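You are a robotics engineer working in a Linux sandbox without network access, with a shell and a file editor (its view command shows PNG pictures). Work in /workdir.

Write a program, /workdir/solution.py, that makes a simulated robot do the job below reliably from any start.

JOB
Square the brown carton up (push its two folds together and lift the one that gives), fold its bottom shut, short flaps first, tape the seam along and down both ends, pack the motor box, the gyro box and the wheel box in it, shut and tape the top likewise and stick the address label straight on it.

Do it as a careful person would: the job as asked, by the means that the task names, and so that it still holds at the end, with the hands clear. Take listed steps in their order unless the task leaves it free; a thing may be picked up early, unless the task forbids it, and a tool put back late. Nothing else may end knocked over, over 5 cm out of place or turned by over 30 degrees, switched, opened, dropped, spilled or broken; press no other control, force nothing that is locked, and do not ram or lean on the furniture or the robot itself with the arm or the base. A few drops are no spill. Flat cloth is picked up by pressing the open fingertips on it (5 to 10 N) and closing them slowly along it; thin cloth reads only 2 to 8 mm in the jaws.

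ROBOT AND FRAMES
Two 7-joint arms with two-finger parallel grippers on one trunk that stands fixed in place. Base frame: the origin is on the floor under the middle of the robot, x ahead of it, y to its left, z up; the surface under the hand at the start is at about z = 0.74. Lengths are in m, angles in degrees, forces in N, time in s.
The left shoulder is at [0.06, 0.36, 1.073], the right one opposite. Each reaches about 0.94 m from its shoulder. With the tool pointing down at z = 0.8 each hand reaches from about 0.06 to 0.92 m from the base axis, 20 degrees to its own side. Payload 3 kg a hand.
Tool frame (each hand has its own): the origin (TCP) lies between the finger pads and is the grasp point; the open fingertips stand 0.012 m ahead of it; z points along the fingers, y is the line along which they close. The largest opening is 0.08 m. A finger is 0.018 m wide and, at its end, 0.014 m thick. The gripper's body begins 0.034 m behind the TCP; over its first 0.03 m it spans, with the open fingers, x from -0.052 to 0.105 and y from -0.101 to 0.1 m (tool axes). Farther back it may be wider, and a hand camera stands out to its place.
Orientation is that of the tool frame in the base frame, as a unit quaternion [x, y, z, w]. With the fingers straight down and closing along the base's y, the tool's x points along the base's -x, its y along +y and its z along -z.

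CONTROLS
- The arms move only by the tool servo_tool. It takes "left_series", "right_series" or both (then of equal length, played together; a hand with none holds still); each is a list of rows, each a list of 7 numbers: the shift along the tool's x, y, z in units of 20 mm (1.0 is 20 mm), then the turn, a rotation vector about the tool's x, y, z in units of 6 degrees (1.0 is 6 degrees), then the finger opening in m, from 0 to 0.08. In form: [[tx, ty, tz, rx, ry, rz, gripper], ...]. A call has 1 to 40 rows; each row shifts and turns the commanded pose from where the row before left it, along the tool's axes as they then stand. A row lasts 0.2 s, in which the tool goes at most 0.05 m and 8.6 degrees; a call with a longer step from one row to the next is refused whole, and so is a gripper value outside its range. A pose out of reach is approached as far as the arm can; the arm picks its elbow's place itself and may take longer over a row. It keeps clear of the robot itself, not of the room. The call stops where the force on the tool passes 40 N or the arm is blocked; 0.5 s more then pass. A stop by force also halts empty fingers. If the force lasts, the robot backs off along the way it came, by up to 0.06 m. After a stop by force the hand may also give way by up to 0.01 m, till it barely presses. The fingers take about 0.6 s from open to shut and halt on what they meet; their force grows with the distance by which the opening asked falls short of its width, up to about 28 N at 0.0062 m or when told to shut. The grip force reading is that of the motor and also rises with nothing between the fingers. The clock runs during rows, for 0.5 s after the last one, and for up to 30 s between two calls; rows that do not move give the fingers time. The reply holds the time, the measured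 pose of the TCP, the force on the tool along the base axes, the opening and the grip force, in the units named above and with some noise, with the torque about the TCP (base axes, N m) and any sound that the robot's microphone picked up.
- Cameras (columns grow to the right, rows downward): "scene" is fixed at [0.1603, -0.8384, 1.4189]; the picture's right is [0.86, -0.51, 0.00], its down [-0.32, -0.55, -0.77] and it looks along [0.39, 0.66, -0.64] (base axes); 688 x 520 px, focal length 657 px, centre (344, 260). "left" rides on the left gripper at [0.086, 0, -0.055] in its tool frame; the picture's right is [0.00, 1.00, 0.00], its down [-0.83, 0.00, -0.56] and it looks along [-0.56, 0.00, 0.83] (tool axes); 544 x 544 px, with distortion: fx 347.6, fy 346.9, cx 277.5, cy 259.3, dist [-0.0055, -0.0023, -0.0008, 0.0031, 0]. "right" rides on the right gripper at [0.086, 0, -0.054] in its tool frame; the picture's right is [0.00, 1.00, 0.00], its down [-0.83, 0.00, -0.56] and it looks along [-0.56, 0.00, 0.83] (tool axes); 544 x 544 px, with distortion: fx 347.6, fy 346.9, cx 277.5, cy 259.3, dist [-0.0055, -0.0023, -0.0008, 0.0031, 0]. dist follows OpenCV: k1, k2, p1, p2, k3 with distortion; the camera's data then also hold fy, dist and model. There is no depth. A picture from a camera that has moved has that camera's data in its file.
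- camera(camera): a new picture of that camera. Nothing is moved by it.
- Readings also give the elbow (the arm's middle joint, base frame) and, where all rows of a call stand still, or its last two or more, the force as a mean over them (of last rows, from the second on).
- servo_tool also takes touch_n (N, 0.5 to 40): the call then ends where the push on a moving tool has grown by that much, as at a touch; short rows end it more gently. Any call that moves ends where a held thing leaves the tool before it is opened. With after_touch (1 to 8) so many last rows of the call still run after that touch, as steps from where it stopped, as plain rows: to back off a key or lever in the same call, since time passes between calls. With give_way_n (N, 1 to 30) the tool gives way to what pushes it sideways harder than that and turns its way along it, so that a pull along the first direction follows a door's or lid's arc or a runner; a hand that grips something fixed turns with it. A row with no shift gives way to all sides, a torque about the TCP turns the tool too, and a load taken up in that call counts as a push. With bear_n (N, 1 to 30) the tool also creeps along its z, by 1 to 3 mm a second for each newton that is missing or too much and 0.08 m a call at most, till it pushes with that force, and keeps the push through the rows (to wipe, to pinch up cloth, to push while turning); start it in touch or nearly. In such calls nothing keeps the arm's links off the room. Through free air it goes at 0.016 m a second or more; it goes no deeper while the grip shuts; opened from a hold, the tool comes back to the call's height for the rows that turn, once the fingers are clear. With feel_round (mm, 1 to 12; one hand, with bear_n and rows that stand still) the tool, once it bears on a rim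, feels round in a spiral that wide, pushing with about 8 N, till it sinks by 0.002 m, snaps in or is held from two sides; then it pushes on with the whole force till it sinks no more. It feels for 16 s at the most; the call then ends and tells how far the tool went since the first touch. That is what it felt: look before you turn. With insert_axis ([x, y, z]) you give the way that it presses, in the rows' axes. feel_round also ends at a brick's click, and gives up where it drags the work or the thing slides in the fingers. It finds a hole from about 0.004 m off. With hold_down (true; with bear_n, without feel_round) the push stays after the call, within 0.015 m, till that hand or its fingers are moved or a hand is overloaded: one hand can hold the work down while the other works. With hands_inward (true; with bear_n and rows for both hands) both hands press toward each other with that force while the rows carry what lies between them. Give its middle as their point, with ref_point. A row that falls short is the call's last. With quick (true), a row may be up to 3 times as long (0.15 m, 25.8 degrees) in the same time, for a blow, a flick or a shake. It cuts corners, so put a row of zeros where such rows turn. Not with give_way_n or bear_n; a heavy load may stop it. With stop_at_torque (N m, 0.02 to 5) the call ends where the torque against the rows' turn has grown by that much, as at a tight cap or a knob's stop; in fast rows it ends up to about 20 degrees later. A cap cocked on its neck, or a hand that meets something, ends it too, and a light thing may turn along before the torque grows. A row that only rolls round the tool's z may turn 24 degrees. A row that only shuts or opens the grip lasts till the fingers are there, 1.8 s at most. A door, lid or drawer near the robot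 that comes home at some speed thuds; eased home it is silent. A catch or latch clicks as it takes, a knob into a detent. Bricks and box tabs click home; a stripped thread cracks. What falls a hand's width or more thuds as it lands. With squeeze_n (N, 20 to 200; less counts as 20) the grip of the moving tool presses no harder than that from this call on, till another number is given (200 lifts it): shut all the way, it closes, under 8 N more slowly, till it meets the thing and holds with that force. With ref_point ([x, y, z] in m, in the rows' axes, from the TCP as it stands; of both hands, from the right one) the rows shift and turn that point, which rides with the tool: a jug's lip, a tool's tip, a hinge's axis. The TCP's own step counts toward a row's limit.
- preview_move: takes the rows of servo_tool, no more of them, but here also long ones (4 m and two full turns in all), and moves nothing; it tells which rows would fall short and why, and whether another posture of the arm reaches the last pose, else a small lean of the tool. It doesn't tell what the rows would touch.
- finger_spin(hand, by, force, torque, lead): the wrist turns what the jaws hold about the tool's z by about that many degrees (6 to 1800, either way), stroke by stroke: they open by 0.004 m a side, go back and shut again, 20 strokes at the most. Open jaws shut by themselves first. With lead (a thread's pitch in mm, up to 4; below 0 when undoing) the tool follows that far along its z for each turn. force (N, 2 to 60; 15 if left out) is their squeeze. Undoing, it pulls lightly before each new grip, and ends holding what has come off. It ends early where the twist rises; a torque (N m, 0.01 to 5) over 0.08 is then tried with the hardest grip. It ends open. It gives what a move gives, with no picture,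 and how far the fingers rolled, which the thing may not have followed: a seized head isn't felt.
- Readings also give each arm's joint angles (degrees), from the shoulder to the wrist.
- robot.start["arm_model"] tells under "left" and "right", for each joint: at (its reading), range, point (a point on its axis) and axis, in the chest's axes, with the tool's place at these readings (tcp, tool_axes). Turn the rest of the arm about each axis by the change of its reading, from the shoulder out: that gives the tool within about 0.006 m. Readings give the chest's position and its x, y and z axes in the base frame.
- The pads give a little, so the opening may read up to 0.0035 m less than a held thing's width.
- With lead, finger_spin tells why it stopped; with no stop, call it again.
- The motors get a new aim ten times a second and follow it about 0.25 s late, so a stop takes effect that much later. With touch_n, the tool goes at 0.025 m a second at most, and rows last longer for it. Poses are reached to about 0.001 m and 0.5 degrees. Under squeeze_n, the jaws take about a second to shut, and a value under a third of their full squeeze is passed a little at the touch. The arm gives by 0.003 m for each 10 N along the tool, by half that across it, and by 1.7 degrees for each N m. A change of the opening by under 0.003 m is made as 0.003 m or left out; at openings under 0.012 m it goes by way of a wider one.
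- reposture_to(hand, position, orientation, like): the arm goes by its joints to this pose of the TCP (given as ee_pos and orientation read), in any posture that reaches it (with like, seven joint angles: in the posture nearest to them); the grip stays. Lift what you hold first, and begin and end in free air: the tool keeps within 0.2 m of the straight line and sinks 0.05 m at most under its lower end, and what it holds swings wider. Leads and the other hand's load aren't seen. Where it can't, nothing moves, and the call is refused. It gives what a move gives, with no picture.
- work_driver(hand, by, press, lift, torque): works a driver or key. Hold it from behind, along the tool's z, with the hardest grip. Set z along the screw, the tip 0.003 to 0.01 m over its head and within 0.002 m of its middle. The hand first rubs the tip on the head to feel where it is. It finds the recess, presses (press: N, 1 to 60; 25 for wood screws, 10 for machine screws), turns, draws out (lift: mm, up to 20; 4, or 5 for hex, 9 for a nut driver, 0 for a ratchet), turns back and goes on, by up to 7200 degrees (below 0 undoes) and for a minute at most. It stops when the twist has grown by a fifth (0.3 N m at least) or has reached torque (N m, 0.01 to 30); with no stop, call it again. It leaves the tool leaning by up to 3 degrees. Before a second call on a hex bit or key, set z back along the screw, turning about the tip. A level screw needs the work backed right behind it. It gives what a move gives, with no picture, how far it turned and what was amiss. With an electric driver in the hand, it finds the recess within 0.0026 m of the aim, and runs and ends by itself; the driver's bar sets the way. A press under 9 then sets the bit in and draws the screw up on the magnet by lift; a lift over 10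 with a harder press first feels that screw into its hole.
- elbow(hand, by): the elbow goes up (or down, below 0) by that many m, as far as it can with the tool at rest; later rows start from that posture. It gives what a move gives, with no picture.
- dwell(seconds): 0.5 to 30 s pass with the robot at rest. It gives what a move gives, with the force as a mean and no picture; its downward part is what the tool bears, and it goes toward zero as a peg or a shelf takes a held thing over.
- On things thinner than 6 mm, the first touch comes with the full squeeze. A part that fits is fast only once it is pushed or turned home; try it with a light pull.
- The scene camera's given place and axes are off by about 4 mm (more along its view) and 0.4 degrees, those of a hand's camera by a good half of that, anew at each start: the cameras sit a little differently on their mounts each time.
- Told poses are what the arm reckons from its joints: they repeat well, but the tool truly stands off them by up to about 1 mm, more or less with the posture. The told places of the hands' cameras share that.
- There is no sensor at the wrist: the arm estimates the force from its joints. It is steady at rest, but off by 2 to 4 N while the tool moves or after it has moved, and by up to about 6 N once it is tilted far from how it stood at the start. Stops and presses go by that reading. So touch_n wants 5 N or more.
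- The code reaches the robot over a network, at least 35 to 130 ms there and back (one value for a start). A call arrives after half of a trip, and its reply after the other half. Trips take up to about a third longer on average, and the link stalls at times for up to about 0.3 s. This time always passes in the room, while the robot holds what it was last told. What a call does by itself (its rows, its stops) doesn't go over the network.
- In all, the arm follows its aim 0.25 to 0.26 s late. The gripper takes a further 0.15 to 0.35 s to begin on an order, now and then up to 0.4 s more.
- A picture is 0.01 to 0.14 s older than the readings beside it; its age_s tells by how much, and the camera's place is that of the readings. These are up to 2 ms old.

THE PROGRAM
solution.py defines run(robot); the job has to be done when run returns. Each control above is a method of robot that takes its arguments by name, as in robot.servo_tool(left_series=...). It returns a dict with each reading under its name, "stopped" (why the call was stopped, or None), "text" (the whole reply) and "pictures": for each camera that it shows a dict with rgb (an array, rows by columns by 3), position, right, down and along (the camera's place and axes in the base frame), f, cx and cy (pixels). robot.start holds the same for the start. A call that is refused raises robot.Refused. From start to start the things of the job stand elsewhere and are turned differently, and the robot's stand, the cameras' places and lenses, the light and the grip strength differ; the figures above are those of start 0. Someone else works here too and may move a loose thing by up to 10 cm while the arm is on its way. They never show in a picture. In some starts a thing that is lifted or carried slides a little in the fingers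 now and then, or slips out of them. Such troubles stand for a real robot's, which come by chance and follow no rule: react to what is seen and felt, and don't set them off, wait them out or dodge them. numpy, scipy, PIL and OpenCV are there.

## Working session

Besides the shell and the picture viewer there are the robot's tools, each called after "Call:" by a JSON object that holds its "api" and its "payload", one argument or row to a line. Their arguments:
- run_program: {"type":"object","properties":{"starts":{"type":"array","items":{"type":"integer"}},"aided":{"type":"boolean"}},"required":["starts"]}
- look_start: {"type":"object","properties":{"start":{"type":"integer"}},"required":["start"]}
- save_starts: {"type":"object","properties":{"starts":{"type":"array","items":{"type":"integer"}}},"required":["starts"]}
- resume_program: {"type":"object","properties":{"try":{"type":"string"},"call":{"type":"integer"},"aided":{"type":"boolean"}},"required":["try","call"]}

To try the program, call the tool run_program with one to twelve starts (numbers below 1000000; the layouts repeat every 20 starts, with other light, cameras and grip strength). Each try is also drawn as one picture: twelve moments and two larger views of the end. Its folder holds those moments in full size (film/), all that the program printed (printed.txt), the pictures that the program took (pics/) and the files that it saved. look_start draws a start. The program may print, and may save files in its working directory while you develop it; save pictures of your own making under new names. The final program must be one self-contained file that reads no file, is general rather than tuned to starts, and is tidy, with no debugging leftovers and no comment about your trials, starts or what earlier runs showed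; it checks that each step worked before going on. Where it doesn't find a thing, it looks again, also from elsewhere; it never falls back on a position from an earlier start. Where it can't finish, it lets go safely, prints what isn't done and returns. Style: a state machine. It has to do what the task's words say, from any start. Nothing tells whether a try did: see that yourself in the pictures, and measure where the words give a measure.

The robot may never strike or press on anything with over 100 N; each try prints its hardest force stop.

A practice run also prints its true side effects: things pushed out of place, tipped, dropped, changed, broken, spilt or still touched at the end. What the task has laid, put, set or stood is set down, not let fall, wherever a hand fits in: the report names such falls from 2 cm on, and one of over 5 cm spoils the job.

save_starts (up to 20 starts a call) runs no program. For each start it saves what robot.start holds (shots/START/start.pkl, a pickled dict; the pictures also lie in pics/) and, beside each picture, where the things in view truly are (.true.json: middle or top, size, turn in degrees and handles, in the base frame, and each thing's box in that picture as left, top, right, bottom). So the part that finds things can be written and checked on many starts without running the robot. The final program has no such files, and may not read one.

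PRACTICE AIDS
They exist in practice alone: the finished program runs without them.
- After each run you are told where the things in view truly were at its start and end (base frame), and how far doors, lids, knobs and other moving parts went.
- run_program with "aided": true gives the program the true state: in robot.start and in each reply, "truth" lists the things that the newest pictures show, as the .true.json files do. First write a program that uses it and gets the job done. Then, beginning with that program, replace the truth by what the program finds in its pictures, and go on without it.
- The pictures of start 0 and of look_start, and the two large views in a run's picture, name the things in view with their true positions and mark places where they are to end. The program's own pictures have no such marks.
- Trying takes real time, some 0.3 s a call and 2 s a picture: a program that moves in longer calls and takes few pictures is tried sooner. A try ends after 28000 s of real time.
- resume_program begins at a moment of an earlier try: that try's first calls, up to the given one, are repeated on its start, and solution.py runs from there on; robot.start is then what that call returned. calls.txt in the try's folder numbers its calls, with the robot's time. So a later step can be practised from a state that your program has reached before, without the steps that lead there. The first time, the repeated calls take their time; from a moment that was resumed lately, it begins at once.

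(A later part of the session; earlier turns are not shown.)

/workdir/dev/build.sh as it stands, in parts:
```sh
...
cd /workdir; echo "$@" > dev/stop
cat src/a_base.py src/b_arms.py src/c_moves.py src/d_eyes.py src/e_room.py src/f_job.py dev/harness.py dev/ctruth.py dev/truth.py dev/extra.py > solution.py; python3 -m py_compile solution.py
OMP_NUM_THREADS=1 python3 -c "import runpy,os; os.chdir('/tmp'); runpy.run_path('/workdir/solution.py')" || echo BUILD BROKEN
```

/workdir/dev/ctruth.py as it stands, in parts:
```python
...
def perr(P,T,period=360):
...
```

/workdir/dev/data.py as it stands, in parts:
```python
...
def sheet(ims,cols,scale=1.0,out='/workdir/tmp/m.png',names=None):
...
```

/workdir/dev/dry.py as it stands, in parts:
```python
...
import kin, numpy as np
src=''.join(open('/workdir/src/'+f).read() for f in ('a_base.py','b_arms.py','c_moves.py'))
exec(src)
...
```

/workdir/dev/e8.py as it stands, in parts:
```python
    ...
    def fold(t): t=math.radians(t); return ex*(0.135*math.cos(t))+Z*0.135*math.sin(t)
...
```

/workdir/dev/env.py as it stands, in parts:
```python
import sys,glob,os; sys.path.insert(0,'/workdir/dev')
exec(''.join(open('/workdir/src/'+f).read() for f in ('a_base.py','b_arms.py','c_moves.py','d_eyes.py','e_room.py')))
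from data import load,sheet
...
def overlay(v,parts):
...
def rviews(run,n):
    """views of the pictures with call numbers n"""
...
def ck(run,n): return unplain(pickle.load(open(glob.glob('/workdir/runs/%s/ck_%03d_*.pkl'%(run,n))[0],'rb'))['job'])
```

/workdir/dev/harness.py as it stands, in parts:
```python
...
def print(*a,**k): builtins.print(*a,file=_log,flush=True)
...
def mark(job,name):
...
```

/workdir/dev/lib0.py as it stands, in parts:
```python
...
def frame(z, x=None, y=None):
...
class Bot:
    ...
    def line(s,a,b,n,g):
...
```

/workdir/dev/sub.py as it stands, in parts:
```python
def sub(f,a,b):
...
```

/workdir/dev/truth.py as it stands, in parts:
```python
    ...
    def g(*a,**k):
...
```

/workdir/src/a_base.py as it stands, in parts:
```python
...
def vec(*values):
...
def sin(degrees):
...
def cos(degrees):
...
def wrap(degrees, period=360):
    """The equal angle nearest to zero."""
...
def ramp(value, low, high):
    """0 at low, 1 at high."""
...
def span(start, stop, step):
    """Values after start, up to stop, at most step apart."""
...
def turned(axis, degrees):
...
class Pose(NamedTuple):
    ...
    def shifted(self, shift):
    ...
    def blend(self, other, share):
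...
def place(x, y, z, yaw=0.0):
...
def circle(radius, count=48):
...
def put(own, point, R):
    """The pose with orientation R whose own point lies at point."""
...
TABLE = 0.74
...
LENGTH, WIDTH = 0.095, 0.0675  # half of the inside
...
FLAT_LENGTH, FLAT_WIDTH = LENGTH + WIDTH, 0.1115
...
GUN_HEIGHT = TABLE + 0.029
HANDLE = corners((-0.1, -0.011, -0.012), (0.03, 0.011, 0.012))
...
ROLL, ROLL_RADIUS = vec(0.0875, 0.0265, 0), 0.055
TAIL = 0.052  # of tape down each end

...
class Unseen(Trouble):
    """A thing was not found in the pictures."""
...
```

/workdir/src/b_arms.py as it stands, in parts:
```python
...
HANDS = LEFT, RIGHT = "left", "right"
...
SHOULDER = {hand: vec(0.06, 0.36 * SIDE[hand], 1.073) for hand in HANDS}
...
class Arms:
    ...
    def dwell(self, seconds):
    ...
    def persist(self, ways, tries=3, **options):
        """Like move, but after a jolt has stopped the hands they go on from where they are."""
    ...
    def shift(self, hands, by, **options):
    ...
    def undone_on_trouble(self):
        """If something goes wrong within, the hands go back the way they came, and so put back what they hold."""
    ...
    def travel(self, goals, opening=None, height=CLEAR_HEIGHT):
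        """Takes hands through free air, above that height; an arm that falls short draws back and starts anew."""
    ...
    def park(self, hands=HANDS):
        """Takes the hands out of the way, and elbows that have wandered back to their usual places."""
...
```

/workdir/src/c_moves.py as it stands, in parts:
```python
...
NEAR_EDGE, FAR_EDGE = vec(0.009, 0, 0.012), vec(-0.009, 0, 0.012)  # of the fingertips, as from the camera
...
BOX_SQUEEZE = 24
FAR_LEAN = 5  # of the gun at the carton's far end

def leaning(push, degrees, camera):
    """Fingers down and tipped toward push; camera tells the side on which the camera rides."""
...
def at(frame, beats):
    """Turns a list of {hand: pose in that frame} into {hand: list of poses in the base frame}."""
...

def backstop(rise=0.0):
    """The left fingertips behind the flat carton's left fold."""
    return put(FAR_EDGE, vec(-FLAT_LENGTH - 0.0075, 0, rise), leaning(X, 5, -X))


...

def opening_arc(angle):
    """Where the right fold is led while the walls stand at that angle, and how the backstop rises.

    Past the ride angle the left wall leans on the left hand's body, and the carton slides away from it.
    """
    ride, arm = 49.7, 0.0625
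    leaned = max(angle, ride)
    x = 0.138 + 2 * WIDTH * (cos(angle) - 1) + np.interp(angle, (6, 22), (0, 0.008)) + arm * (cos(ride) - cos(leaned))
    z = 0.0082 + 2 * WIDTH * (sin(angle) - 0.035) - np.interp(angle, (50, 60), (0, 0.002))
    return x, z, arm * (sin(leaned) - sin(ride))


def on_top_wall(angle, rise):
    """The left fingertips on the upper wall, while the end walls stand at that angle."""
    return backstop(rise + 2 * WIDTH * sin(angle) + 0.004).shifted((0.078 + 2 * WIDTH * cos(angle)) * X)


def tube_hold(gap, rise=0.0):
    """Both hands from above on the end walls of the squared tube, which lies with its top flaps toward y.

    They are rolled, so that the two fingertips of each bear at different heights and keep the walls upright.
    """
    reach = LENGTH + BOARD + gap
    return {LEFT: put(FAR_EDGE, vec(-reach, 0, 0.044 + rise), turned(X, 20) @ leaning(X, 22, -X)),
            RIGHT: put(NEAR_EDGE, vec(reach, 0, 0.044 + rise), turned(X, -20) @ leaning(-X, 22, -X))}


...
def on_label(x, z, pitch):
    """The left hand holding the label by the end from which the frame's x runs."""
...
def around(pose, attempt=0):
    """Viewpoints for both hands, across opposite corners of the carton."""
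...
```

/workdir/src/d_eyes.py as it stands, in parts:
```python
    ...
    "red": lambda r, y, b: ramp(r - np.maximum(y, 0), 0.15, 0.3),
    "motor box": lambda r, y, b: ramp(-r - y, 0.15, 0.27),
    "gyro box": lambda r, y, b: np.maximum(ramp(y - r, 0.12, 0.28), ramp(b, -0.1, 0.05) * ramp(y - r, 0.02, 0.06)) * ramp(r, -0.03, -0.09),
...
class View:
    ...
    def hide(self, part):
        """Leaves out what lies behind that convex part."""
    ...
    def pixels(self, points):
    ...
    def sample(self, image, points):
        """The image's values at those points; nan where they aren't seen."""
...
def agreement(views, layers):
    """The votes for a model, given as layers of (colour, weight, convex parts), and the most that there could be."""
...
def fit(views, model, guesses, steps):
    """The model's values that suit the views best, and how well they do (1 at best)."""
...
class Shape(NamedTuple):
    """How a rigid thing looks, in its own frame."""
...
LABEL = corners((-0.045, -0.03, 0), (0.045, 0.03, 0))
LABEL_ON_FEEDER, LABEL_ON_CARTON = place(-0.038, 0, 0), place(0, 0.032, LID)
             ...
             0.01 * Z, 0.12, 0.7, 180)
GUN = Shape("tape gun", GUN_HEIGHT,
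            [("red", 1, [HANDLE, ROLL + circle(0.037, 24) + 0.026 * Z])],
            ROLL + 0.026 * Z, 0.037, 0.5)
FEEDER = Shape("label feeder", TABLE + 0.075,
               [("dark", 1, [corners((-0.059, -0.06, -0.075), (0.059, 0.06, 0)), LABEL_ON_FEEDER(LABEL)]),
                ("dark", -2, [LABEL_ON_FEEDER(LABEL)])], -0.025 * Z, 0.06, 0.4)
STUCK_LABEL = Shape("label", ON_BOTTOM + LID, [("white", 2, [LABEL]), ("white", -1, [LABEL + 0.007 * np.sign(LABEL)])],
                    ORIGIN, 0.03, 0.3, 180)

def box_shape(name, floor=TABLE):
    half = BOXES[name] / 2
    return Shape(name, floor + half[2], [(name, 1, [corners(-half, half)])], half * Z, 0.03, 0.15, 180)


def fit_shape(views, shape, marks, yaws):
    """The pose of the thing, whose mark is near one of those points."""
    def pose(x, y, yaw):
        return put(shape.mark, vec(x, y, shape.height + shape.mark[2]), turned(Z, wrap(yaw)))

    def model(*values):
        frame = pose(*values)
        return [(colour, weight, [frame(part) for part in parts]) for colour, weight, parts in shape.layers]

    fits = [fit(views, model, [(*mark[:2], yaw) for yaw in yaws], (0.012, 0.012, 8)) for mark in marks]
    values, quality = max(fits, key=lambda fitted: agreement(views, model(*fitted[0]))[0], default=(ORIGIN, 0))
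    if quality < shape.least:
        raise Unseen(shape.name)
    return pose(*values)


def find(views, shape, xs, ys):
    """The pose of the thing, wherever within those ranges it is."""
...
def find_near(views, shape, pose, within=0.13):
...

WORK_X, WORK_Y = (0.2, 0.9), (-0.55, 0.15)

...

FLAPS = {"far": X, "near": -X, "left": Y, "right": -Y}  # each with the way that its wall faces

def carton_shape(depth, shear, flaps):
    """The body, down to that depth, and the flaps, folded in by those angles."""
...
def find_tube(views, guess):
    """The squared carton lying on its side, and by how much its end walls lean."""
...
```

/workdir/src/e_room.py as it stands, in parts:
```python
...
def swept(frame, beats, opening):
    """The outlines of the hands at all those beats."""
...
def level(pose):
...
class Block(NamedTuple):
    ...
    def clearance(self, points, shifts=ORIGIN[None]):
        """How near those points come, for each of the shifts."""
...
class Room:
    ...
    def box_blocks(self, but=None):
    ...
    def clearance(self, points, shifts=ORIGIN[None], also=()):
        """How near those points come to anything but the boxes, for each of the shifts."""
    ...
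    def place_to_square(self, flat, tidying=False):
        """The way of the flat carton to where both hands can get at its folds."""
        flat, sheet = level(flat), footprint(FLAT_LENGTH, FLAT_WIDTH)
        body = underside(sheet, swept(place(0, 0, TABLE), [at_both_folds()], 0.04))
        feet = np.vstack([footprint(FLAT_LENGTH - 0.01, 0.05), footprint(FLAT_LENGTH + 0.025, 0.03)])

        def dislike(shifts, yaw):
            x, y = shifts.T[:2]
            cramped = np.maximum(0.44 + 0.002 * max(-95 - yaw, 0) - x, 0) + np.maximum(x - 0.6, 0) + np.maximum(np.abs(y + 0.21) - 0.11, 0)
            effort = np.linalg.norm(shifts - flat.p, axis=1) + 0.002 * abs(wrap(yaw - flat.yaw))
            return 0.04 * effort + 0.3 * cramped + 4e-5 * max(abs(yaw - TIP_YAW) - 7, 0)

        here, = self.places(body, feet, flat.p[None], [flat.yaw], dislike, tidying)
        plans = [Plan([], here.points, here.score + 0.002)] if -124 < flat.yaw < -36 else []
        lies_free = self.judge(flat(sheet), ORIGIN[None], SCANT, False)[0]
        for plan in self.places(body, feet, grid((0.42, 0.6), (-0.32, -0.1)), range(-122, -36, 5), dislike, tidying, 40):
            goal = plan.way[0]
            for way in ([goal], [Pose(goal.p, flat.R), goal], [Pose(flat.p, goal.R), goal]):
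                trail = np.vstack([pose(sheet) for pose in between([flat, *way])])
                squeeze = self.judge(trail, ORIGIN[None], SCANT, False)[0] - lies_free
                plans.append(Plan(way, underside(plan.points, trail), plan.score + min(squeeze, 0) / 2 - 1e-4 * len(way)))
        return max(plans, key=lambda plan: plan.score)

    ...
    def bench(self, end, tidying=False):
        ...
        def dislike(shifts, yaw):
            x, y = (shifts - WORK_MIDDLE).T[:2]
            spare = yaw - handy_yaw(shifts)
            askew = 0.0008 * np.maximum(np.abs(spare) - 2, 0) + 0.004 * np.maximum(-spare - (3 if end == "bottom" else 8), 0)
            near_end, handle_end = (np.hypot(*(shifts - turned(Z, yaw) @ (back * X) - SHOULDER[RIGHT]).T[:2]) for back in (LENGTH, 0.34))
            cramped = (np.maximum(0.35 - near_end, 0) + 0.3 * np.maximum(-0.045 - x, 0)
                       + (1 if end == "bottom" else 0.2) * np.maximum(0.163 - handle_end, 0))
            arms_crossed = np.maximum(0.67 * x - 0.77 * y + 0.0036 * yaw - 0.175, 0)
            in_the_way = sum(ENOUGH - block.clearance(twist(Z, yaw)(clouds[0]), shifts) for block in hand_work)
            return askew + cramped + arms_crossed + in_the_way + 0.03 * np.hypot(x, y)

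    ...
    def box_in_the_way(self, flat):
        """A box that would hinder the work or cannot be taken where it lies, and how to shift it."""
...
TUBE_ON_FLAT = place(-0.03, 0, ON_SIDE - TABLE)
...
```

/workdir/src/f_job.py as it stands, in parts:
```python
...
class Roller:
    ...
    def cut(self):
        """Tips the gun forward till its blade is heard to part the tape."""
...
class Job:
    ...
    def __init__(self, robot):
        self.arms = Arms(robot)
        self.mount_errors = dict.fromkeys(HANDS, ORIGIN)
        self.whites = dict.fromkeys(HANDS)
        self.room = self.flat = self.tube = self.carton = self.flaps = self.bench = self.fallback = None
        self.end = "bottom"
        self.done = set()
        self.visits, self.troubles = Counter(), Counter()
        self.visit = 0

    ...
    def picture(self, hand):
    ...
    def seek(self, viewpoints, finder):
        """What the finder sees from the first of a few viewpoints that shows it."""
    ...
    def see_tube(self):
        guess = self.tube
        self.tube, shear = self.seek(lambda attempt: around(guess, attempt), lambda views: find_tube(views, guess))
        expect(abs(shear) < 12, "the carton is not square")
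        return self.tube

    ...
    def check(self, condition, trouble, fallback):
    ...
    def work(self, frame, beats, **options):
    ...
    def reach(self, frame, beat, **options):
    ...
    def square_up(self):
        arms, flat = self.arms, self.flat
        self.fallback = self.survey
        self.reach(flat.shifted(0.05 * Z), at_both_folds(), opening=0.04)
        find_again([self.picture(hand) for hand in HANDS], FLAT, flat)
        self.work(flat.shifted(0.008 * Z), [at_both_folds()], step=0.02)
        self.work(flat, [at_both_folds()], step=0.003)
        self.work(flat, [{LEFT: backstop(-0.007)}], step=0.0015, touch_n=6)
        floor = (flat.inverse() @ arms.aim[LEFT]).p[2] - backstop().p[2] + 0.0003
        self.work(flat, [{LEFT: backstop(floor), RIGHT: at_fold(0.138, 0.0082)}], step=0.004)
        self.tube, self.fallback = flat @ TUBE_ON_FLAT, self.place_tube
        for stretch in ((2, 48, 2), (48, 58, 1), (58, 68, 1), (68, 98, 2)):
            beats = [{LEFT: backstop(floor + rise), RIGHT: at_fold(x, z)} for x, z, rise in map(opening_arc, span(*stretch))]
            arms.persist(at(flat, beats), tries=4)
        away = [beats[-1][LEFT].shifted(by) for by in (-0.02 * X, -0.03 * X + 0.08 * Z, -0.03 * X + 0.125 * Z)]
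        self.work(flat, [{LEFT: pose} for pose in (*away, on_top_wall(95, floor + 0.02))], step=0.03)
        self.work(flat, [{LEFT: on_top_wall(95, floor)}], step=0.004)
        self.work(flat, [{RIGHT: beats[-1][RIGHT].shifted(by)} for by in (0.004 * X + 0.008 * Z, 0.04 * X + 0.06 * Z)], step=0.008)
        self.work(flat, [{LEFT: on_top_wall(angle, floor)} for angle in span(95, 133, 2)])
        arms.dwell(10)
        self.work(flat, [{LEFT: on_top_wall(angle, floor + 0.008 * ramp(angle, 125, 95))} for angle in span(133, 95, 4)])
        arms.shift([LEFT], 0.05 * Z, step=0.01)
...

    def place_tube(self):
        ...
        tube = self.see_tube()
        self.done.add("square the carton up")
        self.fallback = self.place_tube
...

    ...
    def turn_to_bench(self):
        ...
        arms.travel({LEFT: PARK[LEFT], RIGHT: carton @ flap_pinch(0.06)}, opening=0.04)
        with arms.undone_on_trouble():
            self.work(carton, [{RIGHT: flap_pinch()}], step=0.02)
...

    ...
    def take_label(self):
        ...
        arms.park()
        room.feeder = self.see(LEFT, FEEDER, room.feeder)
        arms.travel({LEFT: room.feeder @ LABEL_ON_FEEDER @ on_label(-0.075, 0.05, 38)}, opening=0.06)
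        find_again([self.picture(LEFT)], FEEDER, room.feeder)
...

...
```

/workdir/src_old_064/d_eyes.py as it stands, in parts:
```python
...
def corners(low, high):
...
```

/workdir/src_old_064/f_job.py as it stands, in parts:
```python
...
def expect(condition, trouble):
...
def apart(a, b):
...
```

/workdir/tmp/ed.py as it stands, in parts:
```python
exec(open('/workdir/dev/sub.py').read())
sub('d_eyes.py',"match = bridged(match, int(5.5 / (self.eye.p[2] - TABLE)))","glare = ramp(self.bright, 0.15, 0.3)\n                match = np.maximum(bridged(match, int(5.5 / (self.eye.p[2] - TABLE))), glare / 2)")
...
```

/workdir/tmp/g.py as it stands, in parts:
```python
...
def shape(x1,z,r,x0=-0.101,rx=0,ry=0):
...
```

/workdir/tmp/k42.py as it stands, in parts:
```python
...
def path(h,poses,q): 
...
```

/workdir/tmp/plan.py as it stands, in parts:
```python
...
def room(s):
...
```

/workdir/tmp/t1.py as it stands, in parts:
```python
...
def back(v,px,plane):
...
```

```bash
cd /workdir; cat dev/sub.py; cat > tmp/e.py <<'E'
exec(open('/workdir/dev/sub.py').read())
cut('c_moves.py','def backstop(','def opening_arc','''def at_left_fold(x, z):
    return put(FAR_EDGE, vec(x, 0, z), leaning(X, 5, -X))


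def at_right_fold(x, z):
    return put(NEAR_EDGE, vec(x, 0, z), leaning(-X, 20, -X))


def backstop(rise=0.0, back=0.0):
    """The left fingertips behind the flat carton's left fold."""
    return at_left_fold(-FLAT_LENGTH - 0.0075 - back, rise)


def at_both_folds():
    return {LEFT: backstop(0.007), RIGHT: at_right_fold(FLAT_LENGTH + 0.01, 0.0082)}


def backing_off(rise):
    """The left hand's way from behind the fold, round the wall that leans on it."""
    return [{LEFT: backstop(rise + up, back)} for up, back in ((0, 0.02), (0.08, 0.03), (0.125, 0.03))]


''')
cut('c_moves.py','def on_top_wall(','def tube_hold','''def on_top_wall(angle, rise=0.0):
    """Both hands on the tube's upper wall while the end walls stand at that angle, as from the lower wall."""
    x, z = 2 * WIDTH * cos(angle), 2 * WIDTH * sin(angle) + 0.004 + rise
    return {LEFT: at_left_fold(x - 0.072, z), RIGHT: at_right_fold(x + 0.072, z)}


''')
cut('f_job.py',"        self.work(flat, [{LEFT: backstop(floor), RIGHT: at_fold","        self.done.add(\"square the carton up\")",'''        self.work(flat, [{LEFT: backstop(floor), RIGHT: at_right_fold(0.138, 0.0082)}], step=0.004)
        self.tube, self.fallback = flat @ TUBE_ON_FLAT, self.place_tube
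        for stretch in ((2, 48, 2), (48, 58, 1), (58, 68, 1), (68, 98, 2)):
            beats = [{LEFT: backstop(floor + rise), RIGHT: at_right_fold(x, z)} for x, z, rise in map(opening_arc, span(*stretch))]
            arms.persist(at(flat, beats), tries=4)
        base = flat @ place(-0.023, 0, 0)
        self.work(flat, backing_off(floor + 0.014), step=0.03)
        for hand in HANDS:
            self.work(base, [{hand: on_top_wall(103, 0.02)[hand]}], step=0.02 if hand == LEFT else 0.008)
            self.work(base, [{hand: on_top_wall(103, 0.001)[hand]}], step=0.004)
        self.overbend(base, 103)
        return self.place_tube

    def overbend(self, base, start):
        """Leans the tube past square and holds it so, since it springs back."""
        self.work(base, [on_top_wall(angle) for angle in span(start, OVERBEND, 2)])
        self.arms.dwell(10)
        self.work(base, [on_top_wall(angle, 0.008 * ramp(angle, 125, 95)) for angle in span(OVERBEND, 95, 4)])
        self.arms.shift(HANDS, 0.05 * Z, step=0.01)

    def square_again(self):
        self.fallback = self.place_tube
        base = level(self.tube) @ place(-WIDTH * sin(self.shear), 0, TABLE)
        self.arms.park()
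        self.reach(base, on_top_wall(90 - self.shear, 0.03), opening=0.04)
        self.work(base, [on_top_wall(90 - self.shear, 0.001)], step=0.004)
        self.overbend(base, 90 - self.shear)
        return self.place_tube

    def place_tube(self):
        self.fallback = self.turn_to_bench if self.carton else self.survey
        tube = self.see_tube()
        self.check(self.shear < 11, "the carton is not square", self.square_again)
''')
cut('f_job.py',"        self.tube, shear = self.seek","        return self.tube",'''        self.tube, self.shear = self.seek(lambda attempt: around(guess, attempt), lambda views: find_tube(views, guess))
''')
sub('f_job.py',"self.room = self.flat = self.tube = self.carton","self.room = self.flat = self.tube = self.shear = self.carton")
sub('c_moves.py',"FAR_LEAN = 5","OVERBEND = 131  # the end walls' angle from which they spring back to square\nFAR_LEAN = 5")
sub('e_room.py',"[at_both_folds()], 0.04))","[at_both_folds(), *backing_off(0.014)[:2]], 0.04))")
E
python3 tmp/e.py; grep -n "at_fold\|on_top_wall" src/*.py | cut -c1-120; cat dev/dry.py | head -40
```

```text
def sub(f,a,b):
    f='/workdir/src/'+f; s=open(f).read(); assert s.count(a)==1,(f,s.count(a),a); open(f,'w').write(s.replace(a,b))
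def cut(f,a,b,new):
    f='/workdir/src/'+f; s=open(f).read(); assert s.count(a)==1,(f,s.count(a),a); i=s.index(a); j=s.index(b,i+1) if b else len(s); open(f,'w').write(s[:i]+new+s[j:])
src/c_moves.py:59:def on_top_wall(angle, rise=0.0):
src/f_job.py:277:            self.work(base, [{hand: on_top_wall(103, 0.02)[hand]}], step=0.02 if hand == LEFT else 0.00
src/f_job.py:278:            self.work(base, [{hand: on_top_wall(103, 0.001)[hand]}], step=0.004)
src/f_job.py:284:        self.work(base, [on_top_wall(angle) for angle in span(start, OVERBEND, 2)])
src/f_job.py:286:        self.work(base, [on_top_wall(angle, 0.008 * ramp(angle, 125, 95)) for angle in span(OVERBEND, 9
src/f_job.py:293:        self.reach(base, on_top_wall(90 - self.shear, 0.03), opening=0.04)
src/f_job.py:294:        self.work(base, [on_top_wall(90 - self.shear, 0.001)], step=0.004)
import sys; sys.path.insert(0,'/workdir/dev')
import kin, numpy as np
src=''.join(open('/workdir/src/'+f).read() for f in ('a_base.py','b_arms.py','c_moves.py'))
exec(src)
ARM={LEFT:kin.L,RIGHT:kin.Rr}
def check(hand,poses,q=None,show=1):
    a=ARM[hand]; out=a.path([(P.p,P.R) for P in poses],q=q,show=False)
    Q=np.array([o[0] for o in out]); ok=[o[1] for o in out]
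    if show: print(hand[0],'ok' if all(ok) else 'BAD%s'%[i for i,o in enumerate(ok) if not o][:6],'min',Q.min(0).round().astype(int),'max',Q.max(0).round().astype(int))
    return Q,ok
def segdist(a,b,c,d):
    t=np.linspace(0,1,15)[:,None]; P=a+t*(b-a); Q=c+t*(d-c); return np.linalg.norm(P[:,None]-Q[None],axis=2).min()
def caps(h,q):
    p,R,P,A=ARM[h].fk(q)
    return dict(upper=(P[0],P[2],0.065),elbow=(P[2],P[3],0.065),fore=(P[3],P[4],0.065),wrist=(P[4],P[6]-R[:,2]*0.107,0.06),top=(P[6]-R[:,2]*0.14,P[6]-R[:,2]*0.0,0.05))
def armgap(ql,qr):
    return min((round(segdist(a,b,c,d)-r-s,3),n,m) for n,(a,b,r) in caps(LEFT,ql).items() for m,(c,d,s) in caps(RIGHT,qr).items())
```

```bash
cd /workdir; cat > tmp/e.py <<'E'
exec(open('/workdir/dev/sub.py').read())
cut('f_job.py',"            self.work(base, [{hand: on_top_wall(103, 0.02)","        self.overbend(base, 103)",'''            arms.shift([hand], 0.015 * Z)
            self.work(base, [{hand: on_top_wall(103, rise)[hand]} for rise in (0.02, 0.001)], step=0.006)
''')
sub('e_room.py',"            in_the_way = sum(","            stretched = np.maximum(np.hypot(*(shifts + turned(Z, yaw) @ (0.029 * X) - SHOULDER[LEFT]).T[:2]) - 0.775, 0)\n            in_the_way = sum(")
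sub('e_room.py',"askew + cramped + arms_crossed + in_the_way","askew + cramped + arms_crossed + 2 * stretched * (end == \"top\") + in_the_way")
E
python3 tmp/e.py; export OMP_NUM_THREADS=1; (python3 tmp/plan.py 0 1 2 3 4 5 6 7 8 9 > tmp/p0.txt &  python3 tmp/plan.py 10 11 12 13 14 15 16 17 18 19 > tmp/p1.txt; wait); cat tmp/p0.txt tmp/p1.txt | cut -c1-200
cat > tmp/plan2.py <<'E'
exec(open('/workdir/tmp/plan.py').read().split("if __name__")[0])
for s in map(int,sys.argv[1:]):
    rm,flat=room(s)
    for i in range(6):
        sh=rm.box_in_the_way(flat)
        if not sh: break
        rm.boxes[sh[0]]=sh[1][1].shifted(rm.boxes[sh[0]].p[2]*Z)
    p=rm.place_to_square(flat); g=[level(flat),*p.way][-1]
    body=swept(g.shifted(TABLE*Z),[at_both_folds(),*backing_off(0.014)],0.04)
    print(s,'flat %.2f %.2f %.0f ->'%(*flat.p[:2],flat.yaw),len(p.way),'%.2f %.2f %.0f'%(*g.p[:2],g.yaw),'clear %.0f'%(1e3*rm.clearance(body,also=rm.box_blocks())[0]),'score %.0f'%(1e3*p.score),flush=True)
E
(python3 tmp/plan2.py 0 1 2 3 4 5 6 7 8 9 > tmp/p0.txt &  python3 tmp/plan2.py 10 11 12 13 14 15 16 17 18 19 > tmp/p1.txt; wait); cat tmp/p0.txt tmp/p1.txt
```

```text
 0  b 0.53 -0.26 24( 8) d164 c20 t 0.49 -0.27 27(12) d142 c19 | grasp 20 19 20  [wh d73 t15 h10 o54 l18] [mo d45 t-60 h18 o44 l0] [gy d30 t0 h20 o34 l0] 14s
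 1  b 0.54 -0.27 21( 6) d166 c20 t 0.50 -0.27 27(11) d151 c18 | grasp 19 20 20  [wh d10 t45 h20 o54 l0] 5s
 2  b 0.52 -0.10 18(19) d207 c20 t 0.49 -0.14 15(21) d167 c7 | grasp 19 20 20  [mo d20 t15 h20 o44 l0] 5s
 3  b 0.52 -0.25 27(10) d163 c20 t 0.50 -0.27 24(11) d138 c10 | grasp 19 20 20  [wh d0 t30 h15 o54 l0] 6s
 4  b 0.55 -0.17 12(13) d198 c20 t 0.55 -0.17 12(13) d198 c20 | grasp 20 20 20  [wh d142 t15 h13 o54 l18] 6s
 5  b 0.50 -0.14 18(20) d164 c20 t 0.52 -0.14 18(17) d179 c20 | grasp 20 19 19  [wh d14 t-30 h18 o54 l0] 5s
 6  b 0.52 -0.17 15(16) d166 c20 t 0.52 -0.17 15(16) d166 c20 | grasp 19 13 19  [mo d90 t0 h20 o44 l0] [wh d0 t-30 h20 o54 l0] 8s
 7  b 0.52 -0.15 18(17) d172 c20 t 0.52 -0.16 18(17) d166 c20 | grasp 20 20 5  2s
 8  b 0.53 -0.18 15(14) d169 c20 t 0.54 -0.23  9(10) d163 c20 | grasp 16 20 20  [mo d82 t-60 h20 o21 l0] 5s
 9  b 0.52 -0.05 21(20) d236 c20 t 0.48 -0.06 24(24) d195 c20 | grasp 19 19 19  [wh d112 t-15 h10 o40 l18] 5s
10  b 0.50 -0.14 18(20) d164 c20 t 0.46 -0.12 18(25) d155 c20 | grasp 19 19 20  [mo d57 t-15 h20 o44 l0] [mo d141 t45 h10 o44 l0] [gy d0 t-30 h20 o34 l0] 14s
11  b 0.55 -0.24  6( 8) d174 c20 t 0.50 -0.20 12(16) d140 c20 | grasp 11 20 20  [mo d67 t-15 h8 o21 l18] 5s
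12  b 0.52 -0.17 15(16) d166 c20 t 0.51 -0.17 18(17) d152 c20 | grasp 20 20 12  [wh d32 t0 h15 o54 l0] 5s
13  b 0.52 -0.17 15(16) d166 c20 t 0.48 -0.17 21(21) d123 c20 | grasp 20 19 20  [mo d54 t30 h20 o44 l0] [wh d22 t0 h20 o54 l0] 9s
14  b 0.50 -0.11 21(21) d177 c20 t 0.46 -0.08 24(26) d168 c20 | grasp 19 19 19  [wh d40 t0 h20 o54 l0] 6s
15  b 0.51 -0.16 15(18) d165 c20 t 0.47 -0.15 15(23) d147 c20 | grasp 19 20 20  [mo d22 t0 h20 o44 l0] [wh d20 t45 h14 o54 l0] 10s
16  b 0.52 -0.14 18(17) d179 c20 t 0.51 -0.15 18(18) d164 c20 | grasp 20 20 15  [wh d80 t60 h10 o54 l18] [mo d40 t-60 h20 o44 l0] 9s
17  b 0.52 -0.15 18(17) d172 c20 t 0.52 -0.16 15(17) d173 c20 | grasp 20 14 14  [mo d160 t0 h20 o44 l0] [gy d70 t15 h20 o34 l0] 9s
18  b 0.52 -0.17 15(16) d166 c20 t 0.52 -0.22 15(13) d141 c20 | grasp 14 11 20  2s
19  b 0.50 -0.14 18(20) d164 c11 t 0.47 -0.13 27(24) d131 c7 | grasp 20 19 19  [mo d78 t60 h20 o44 l0] [mo d40 t30 h20 o44 l0] [gy d10 t-45 h19 o34 l0] [wh d0 t15 h20 o54 l0] 16s
0 flat 0.46 -0.31 -110 -> 1 0.43 -0.26 -77 clear 19 score 11
1 flat 0.53 -0.27 -2 -> 1 0.50 -0.27 -37 clear 15 score 9
2 flat 0.55 -0.16 -79 -> 1 0.47 -0.14 -102 clear 16 score 11
3 flat 0.39 -0.26 -111 -> 1 0.48 -0.24 -42 clear 20 score -4
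4 flat 0.63 -0.22 3 -> 1 0.60 -0.14 -37 clear 20 score 11
5 flat 0.52 -0.14 -90 -> 1 0.46 -0.16 -102 clear 16 score 13
6 flat 0.49 -0.18 -95 -> 1 0.47 -0.17 -77 clear 20 score 17
7 flat 0.53 -0.19 -33 -> 1 0.52 -0.17 -37 clear 20 score 17
8 flat 0.56 -0.24 -94 -> 2 0.49 -0.27 -107 clear 20 score 15
9 flat 0.40 -0.13 -82 -> 1 0.42 -0.10 -102 clear 4 score -17
10 flat 0.53 -0.22 -100 -> 1 0.45 -0.16 -37 clear 20 score 9
11 flat 0.42 -0.19 -90 -> 1 0.44 -0.16 -67 clear 19 score 15
12 flat 0.40 -0.22 -94 -> 1 0.44 -0.20 -92 clear 12 score 11
13 flat 0.49 -0.25 -117 -> 1 0.49 -0.22 -67 clear 18 score 11
14 flat 0.43 -0.11 -111 -> 1 0.46 -0.10 -37 clear 20 score 9
15 flat 0.33 -0.17 -88 -> 1 0.44 -0.16 -37 clear 20 score 9
16 flat 0.53 -0.19 -2 -> 1 0.52 -0.15 -37 clear 20 score 13
17 flat 0.57 -0.21 -89 -> 1 0.59 -0.16 -42 clear 16 score 9
18 flat 0.47 -0.26 -116 -> 1 0.47 -0.26 -107 clear 12 score 12
19 flat 0.55 -0.18 -22 -> 2 0.45 -0.12 -52 clear 13 score 5
```

```bash
cd /workdir; cat > tmp/e.py <<'E'
exec(open('/workdir/dev/sub.py').read())
cut('d_eyes.py','FEEDER = Shape(','STUCK_LABEL','''

def feeder_layers(label):
    """The dark feeder, less the label that lies on it at that pose."""
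    return [("dark", 1, [corners((-0.059, -0.06, -0.075), (0.059, 0.06, 0)), label(LABEL)]), ("dark", -2, [label(LABEL)])]


FEEDER = Shape("label feeder", TABLE + 0.075, feeder_layers(LABEL_ON_FEEDER), -0.025 * Z, 0.06, 0.4)
''')
cut('d_eyes.py','def fit_shape(','    fits = [fit(','''def placed(frame, layers):
    return [(colour, weight, [frame(part) for part in parts]) for colour, weight, parts in layers]


def fit_shape(views, shape, marks, yaws):
    """The pose of the thing, whose mark is near one of those points."""
    def pose(x, y, yaw):
        return put(shape.mark, vec(x, y, shape.height + shape.mark[2]), turned(Z, wrap(yaw)))

    def model(*values):
        return placed(pose(*values), shape.layers)

''')
sub('d_eyes.py','FLAPS = {"far"','''def find_label(views, feeder):
    """The label's pose, also if it lies askew on the feeder."""
    def model(x, y, yaw, *label):
        return placed(place(x, y, FEEDER.height, yaw), feeder_layers(label_pose(*label)))

    def label_pose(along, across, skew):
        return place(along, across, 0, skew) @ LABEL_ON_FEEDER

    guesses = [(*feeder.p[:2], feeder.yaw - skew * share, 0, 0, skew) for skew in range(-48, 49, 8) for share in (0, 0.5, 1)]
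    for _ in range(2):
        values, quality = fit(views, model, guesses, (0.006, 0.006, 5, 0.006, 0.006, 5))
        guesses = [values]
    if quality < FEEDER.least:
        raise Unseen("label")
    return place(*values[:2], FEEDER.height, values[2]) @ label_pose(*values[3:])


FLAPS = {"far"''')
E
python3 tmp/e.py; cat > tmp/t.py <<'E'
exec(open('/workdir/dev/env.py').read())
import time
for run in sorted(glob.glob('/workdir/runs/10[05]_start*')):
    fs=sorted(glob.glob(run+'/data/*take_label_left.pkl'))[:2]
    if len(fs)<2: continue
    ns=[int(os.path.basename(f)[:3]) for f in fs]; V=rviews(os.path.basename(run),ns)
    t=V[0].T['address label']; Q=place(*t['centre'],t['yaw']+90)
    fd=find_near(V[:1],FEEDER,ck(os.path.basename(run),int(sorted(glob.glob(run+'/ck_*take_label*'))[0].split('ck_')[1][:3]))['room'].feeder)
    t0=time.time()
    print(run[-11:],'rigid',perr(fd@LABEL_ON_FEEDER,Q),'| top',perr(find_label(V[:1],fd),Q),'| close',perr(find_label(V[1:],fd),Q),'| both',perr(find_label(V,fd),Q),'%.1f'%(time.time()-t0))
E
OMP_NUM_THREADS=1 python3 tmp/t.py
```

```text
100_start65 rigid   0.8  -0.8  -0.3 | top   1.6  -0.8  -0.4 | close  -1.6  -0.3  -0.7 | both  -1.5  -0.3  -0.8 0.9
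100_start66 rigid   0.9  -0.4   0.2 | top   1.2  -1.0   0.5 | close  -0.2  -0.9  -0.7 | both  -0.4  -0.8  -1.0 0.9
100_start67 rigid  -1.4  -1.0  -0.0 | top  -0.3  -1.1  -0.1 | close  -0.1   0.2  -0.1 | both  -0.3  -0.0  -0.4 0.8
100_start69 rigid  -2.6  -1.5  -0.2 | top   0.1  -1.2  -0.2 | close  -2.2   2.3  -0.2 | both  -2.2   1.6  -1.4 0.8
100_start70 rigid   0.2  -0.3   0.4 | top   0.1  -0.2   0.6 | close  -1.5   0.0  -0.5 | both  -1.2   0.1   0.1 0.8
100_start80 rigid  -1.6   0.2  -0.4 | top  -0.4   0.3  -0.3 | close  -0.2  -0.4  -0.2 | both  -0.2  -0.4  -0.3 0.8
05_start100 rigid  -1.3  -0.8   0.0 | top   0.7   0.0   0.3 | close  -1.4   0.7  -0.8 | both  -1.2   0.6  -0.5 0.8
105_start71 rigid  -3.3  -0.3  -0.1 | top  -1.1  -0.1  -0.2 | close  -1.6   1.7  -0.3 | both  -1.8   1.4  -0.8 0.8
105_start72 rigid  -1.2  -0.4  -0.2 | top  -0.1  -0.6   0.3 | close   3.2  -1.6  -0.3 | both   3.0  -1.2  -0.4 0.8
105_start89 rigid   3.0  -0.2   1.4 | top   1.8  -0.5   1.7 | close  -1.0   1.1  -0.5 | both  -0.7   1.2  -0.1 0.8
105_start90 rigid  -1.9  -0.2   0.1 | top  -0.5  -0.1   0.6 | close  -1.6   0.6  -0.4 | both  -1.6   0.6  -0.3 0.8
105_start94 rigid  -1.8   1.3   0.4 | top  -0.2   0.5   1.6 | close  -0.6   1.4   0.5 | both  -0.5   1.1   0.2 0.7
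```

```bash
cd /workdir; cat > tmp/e.py <<'E'
exec(open('/workdir/dev/sub.py').read())
cut('f_job.py',"        arms.travel({LEFT: room.feeder @ LABEL_ON_FEEDER","        with arms.undone_on_trouble():",'''        label = find_label([self.picture(LEFT)], room.feeder)
        arms.travel({LEFT: label @ on_label(-0.075, 0.05, 38)}, opening=0.06)
        close = find_label([self.picture(LEFT)], room.feeder)
        expect(apart(label, close) < 0.012, "the label has moved")
        label = label.blend(close, 0.5)
''')
E
python3 tmp/e.py; cat > tmp/t.py <<'E'
exec(open('/workdir/dev/env.py').read())
ims=[]
for run,n,z in (('100_start68',366,-0.029),('100_start68',363,-0.029),('105_start71',None,0.026)):
    if n is None: n=int(os.path.basename(sorted(glob.glob('/workdir/runs/%s/data/*take_gun*'%run))[0])[:3])
    v,=rviews(run,[n]); t=v.T['red tape gun']; print(t)
    G=Pose(vec(*t['centre']),turned(Z,t['yaw'])@turned(X,180 if z<0 else 0))@place(-0.0523,-0.0173,0)
    xs,ys=np.arange(-0.12,0.23,0.0005),np.arange(0.1,-0.07,-0.0005)
    P=np.stack(np.meshgrid(xs,ys,[z]),-1)[:,:,0]; px=v.pixels(G(P)).astype(np.float32)
    im=cv2.remap(v.rgb.astype(np.uint8),px,None,cv2.INTER_LINEAR).copy()
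    for x in np.arange(-0.1,0.23,0.05): cv2.line(im,(int((x+0.12)/0.0005),0),(int((x+0.12)/0.0005),340),(0,255,0),1)
    for y in (-0.05,0,0.05): cv2.line(im,(0,int((0.1-y)/0.0005)),(700,int((0.1-y)/0.0005)),(0,255,0),1)
    ims.append(im)
    for name,p in (('roll',(0.0875,0.073,z)),('core',(0.0875,0.052,z)),('plate',(0.08,-0.01,z)),('handle',(-0.03,0,z/2))):
        q=G(vec(*p)[None,None]); print(name,[round(float(v.sample(i,q)[0,0]),2) for i in (v.red,v.yellow,v.bright)])
cv2.imwrite('/workdir/tmp/m.png',np.vstack(ims)[...,::-1])
E
OMP_NUM_THREADS=1 python3 tmp/t.py
```

```text
{'name': 'red tape gun', 'centre': [0.704, -0.384, 0.767], 'size': [0.307, 0.125, 0.058], 'yaw': -73.0, 'tilt': 176, 'foot_top_z': [0.727, 0.808], 'handles': [[0.693, -0.29, 0.761]]}
roll [0.4, 0.84, -0.62]
core [0.99, 0.1, -1.15]
plate [0.04, 0.12, -0.48]
handle [1.0, 0.11, -1.17]
{'name': 'red tape gun', 'centre': [0.704, -0.384, 0.767], 'size': [0.307, 0.125, 0.058], 'yaw': -73.0, 'tilt': 176, 'foot_top_z': [0.727, 0.808], 'handles': [[0.693, -0.29, 0.761]]}
roll [0.41, 0.83, -0.75]
core [0.98, 0.15, -1.27]
plate [0.05, 0.13, -0.5]
handle [0.92, 0.1, -1.17]Traceback (most recent call last):
  File "/workdir/tmp/t.py", line 5, in <module>
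    v,=rviews(run,[n]); t=v.T['red tape gun']; print(t)
                          ~~~^^^^^^^^^^^^^^^^
KeyError: 'red tape gun'
```

View /workdir/tmp/m.png

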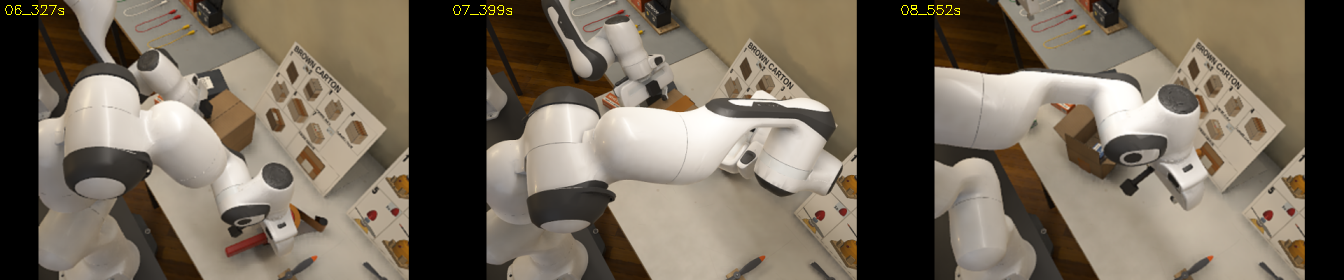

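```bash
cd /workdir; sed -i "s/('105_start71',None,0.026)/('105_start72',None,0.026)/; s/t=v.T\['red tape gun'\]; print(t)/t=v.T.get('red tape gun') or dict(centre=[0.551,-0.476,0.769],yaw=-9)/" tmp/t.py; OMP_NUM_THREADS=1 python3 tmp/t.py | tail -4
```

```text
roll [0.41, 0.7, -0.74]
core [0.86, 0.05, -1.12]
plate [0.58, 0.52, -1.12]
handle [0.41, -0.05, -0.31]
```

View /workdir/tmp/m.png

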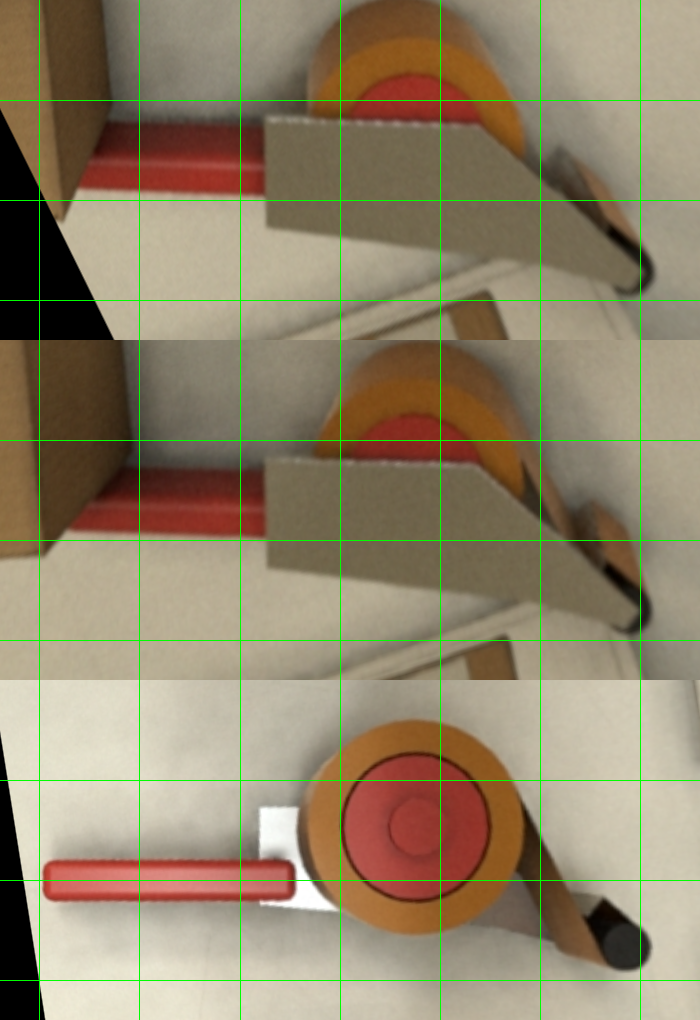

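```bash
cd /workdir; cat > tmp/e.py <<'E'
exec(open('/workdir/dev/sub.py').read())
sub('a_base.py','TAIL = 0.052','''ROLL_RIMS = np.vstack([ROLL + circle(ROLL_RADIUS, 24) + side * 0.025 * Z for side in (-1, 1)])
# How the gun may come to rest, in a frame on the table under its roll, with x toward its nose.
GUN_RESTS = {name: put(ROLL, height * Z, turned(Y, pitch) @ turned(X, roll)) for name, height, pitch, roll in (
    ("upright", 0.029, 0, 0), ("on its back", 0.029, -4, 180), ("on its rim", 0.055, -22, -90), ("on its edge", 0.059, -6, 90))}
TAIL = 0.052''')
sub('d_eyes.py','''    "motor box": lambda''','''    "warm": lambda r, y, b: ramp(r, 0.15, 0.3),
    "motor box": lambda''')
sub('d_eyes.py','''GUN = Shape("tape gun", GUN_HEIGHT,
            [("red", 1, [HANDLE, ROLL + circle(0.037, 24) + 0.026 * Z])],
            ROLL + 0.026 * Z, 0.037, 0.5)
''','''CORE = ROLL + circle(0.037, 24) + 0.026 * Z
GUN = Shape("tape gun", GUN_HEIGHT, [("red", 1, [HANDLE, CORE])], ROLL + 0.026 * Z, 0.037, 0.5)
''')
sub('d_eyes.py','''def placed(frame, layers):
    return [(colour, weight, [frame(part) for part in parts]) for colour, weight, parts in layers]


''','')
cut('d_eyes.py','def box_shape(','def fit_shape','''def placed(frame, layers):
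    return [(colour, weight, [frame(part) for part in parts]) for colour, weight, parts in layers]


def box_shape(name, size, floor=TABLE):
    return Shape(name, floor + size[2] / 2, [(name, 1, [corners(-size / 2, size / 2)])], size / 2 * Z, 0.03, 0.15, 180)


def fallen_gun_shape(rest):
    """The gun resting that way. On its back, its plate hides most of the roll."""
    roll, red = ROLL_RIMS, [HANDLE]
    if rest == "upright":
        red = [HANDLE, CORE]
    elif rest == "on its back":
        roll, red = roll[roll[:, 1] > 0.038], [np.minimum(HANDLE, 0.013), CORE[CORE[:, 1] > 0.038] * vec(1, 1, -1)]
    return Shape("tape gun", TABLE, placed(GUN_RESTS[rest], [("warm", 1, [roll]), ("red", 2, red)]), 0.055 * Z, 0.035, 0.4)


''')
sub('d_eyes.py','WORK_X, WORK_Y =','''def find_likeliest(views, shapes, xs, ys):
    """The key of the shape that suits the views best, and its pose."""
    found = {}
    for key, shape in shapes.items():
        with suppress(Unseen):
            found[key] = find(views, shape, xs, ys)
    if not found:
        raise Unseen(shape.name)
    return max(found.items(), key=lambda entry: agreement(views, placed(entry[1], shapes[entry[0]].layers))[0])


WORK_X, WORK_Y =''')
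E
python3 tmp/e.py; cat > tmp/t.py <<'E'
exec(open('/workdir/dev/env.py').read())
import time
ims=[]
for run,ns in (('100_start68',[363,366]),('100_start68',[363]),('105_start93',[355,358]),('105_start93',[344]),('100_start63',None),('105_start72',None)):
    if ns is None: ns=[int(os.path.basename(sorted(glob.glob('/workdir/runs/%s/data/*take_gun*'%run))[-1 if '63' in run else 0])[:3])]
    V=rviews(run,ns); t=V[0].T.get('red tape gun')
    for v in V:
        for part in carton_shape(v.carton.p[2]-TABLE,0,[60]*4): v.hide(v.carton(part*1.05))
    S={r:fallen_gun_shape(r) for r in GUN_RESTS}; t0=time.time(); out=''
    for r,s in S.items():
        try: P=find(V,s,(0.3,0.76),(-0.62,0.1)); a=agreement(V,placed(P,s.layers)); out+=' | %s %.0f q%.2f'%(r[-4:],a[0],a[0]/a[1])
        except Unseen: out+=' | -'
    try: r,P=find_likeliest(V,S,(0.3,0.76),(-0.62,0.1))
    except Unseen: print(run,'none'); continue
    G=P@GUN_RESTS[r]
    print(run,ns,r,G(vec(0.0523,0.0173,0)),round(P.yaw),G(-0.042*X),t and (t['centre'],t['yaw'],t['handles']),'\n   ',out,'%.1fs'%((time.time()-t0)/2))
    ims.append(overlay(V[0],[p for c,w,ps in placed(P,S[r].layers) for p in ps]))
sheet(ims,3,0.7)
E
OMP_NUM_THREADS=1 python3 tmp/t.py
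```

```text
100_start68 [363, 366] on its back [ 0.707 -0.384  0.767] -72 [ 0.695 -0.289  0.76 ] ([0.704, -0.384, 0.767], -73.0, [[0.693, -0.29, 0.761]]) 
     | - | back 17697 q0.76 | - | - 0.6s
100_start68 [363] on its back [ 0.707 -0.384  0.767] -72 [ 0.695 -0.289  0.76 ] ([0.704, -0.384, 0.767], -73.0, [[0.693, -0.29, 0.761]]) 
     | - | back 7754 q0.74 | - | - 0.3s
105_start93 none
105_start93 [344] on its rim [ 0.715 -0.307  0.79 ] -81 [ 0.7   -0.215  0.771] ([0.672, -0.3, 0.789], -100.0, [[0.689, -0.208, 0.772]]) 
     | - | - |  rim 4261 q0.50 | - 0.5s
100_start63 [318] upright [ 0.521 -0.398  0.769] -45 [ 0.442 -0.343  0.769] ([0.522, -0.396, 0.769], -45.0, [[0.443, -0.342, 0.769]]) 
     | ight 20801 q0.89 | back 5635 q0.50 |  rim 9699 q0.70 | edge 10353 q0.73 0.2s
105_start72 [192] upright [ 0.551 -0.476  0.769] -9 [ 0.455 -0.479  0.769] ([0.551, -0.476, 0.769], -9.0, [[0.456, -0.478, 0.769]]) 
     | ight 21040 q0.89 | back 5246 q0.48 |  rim 9800 q0.72 | edge 9565 q0.71 0.2s
```

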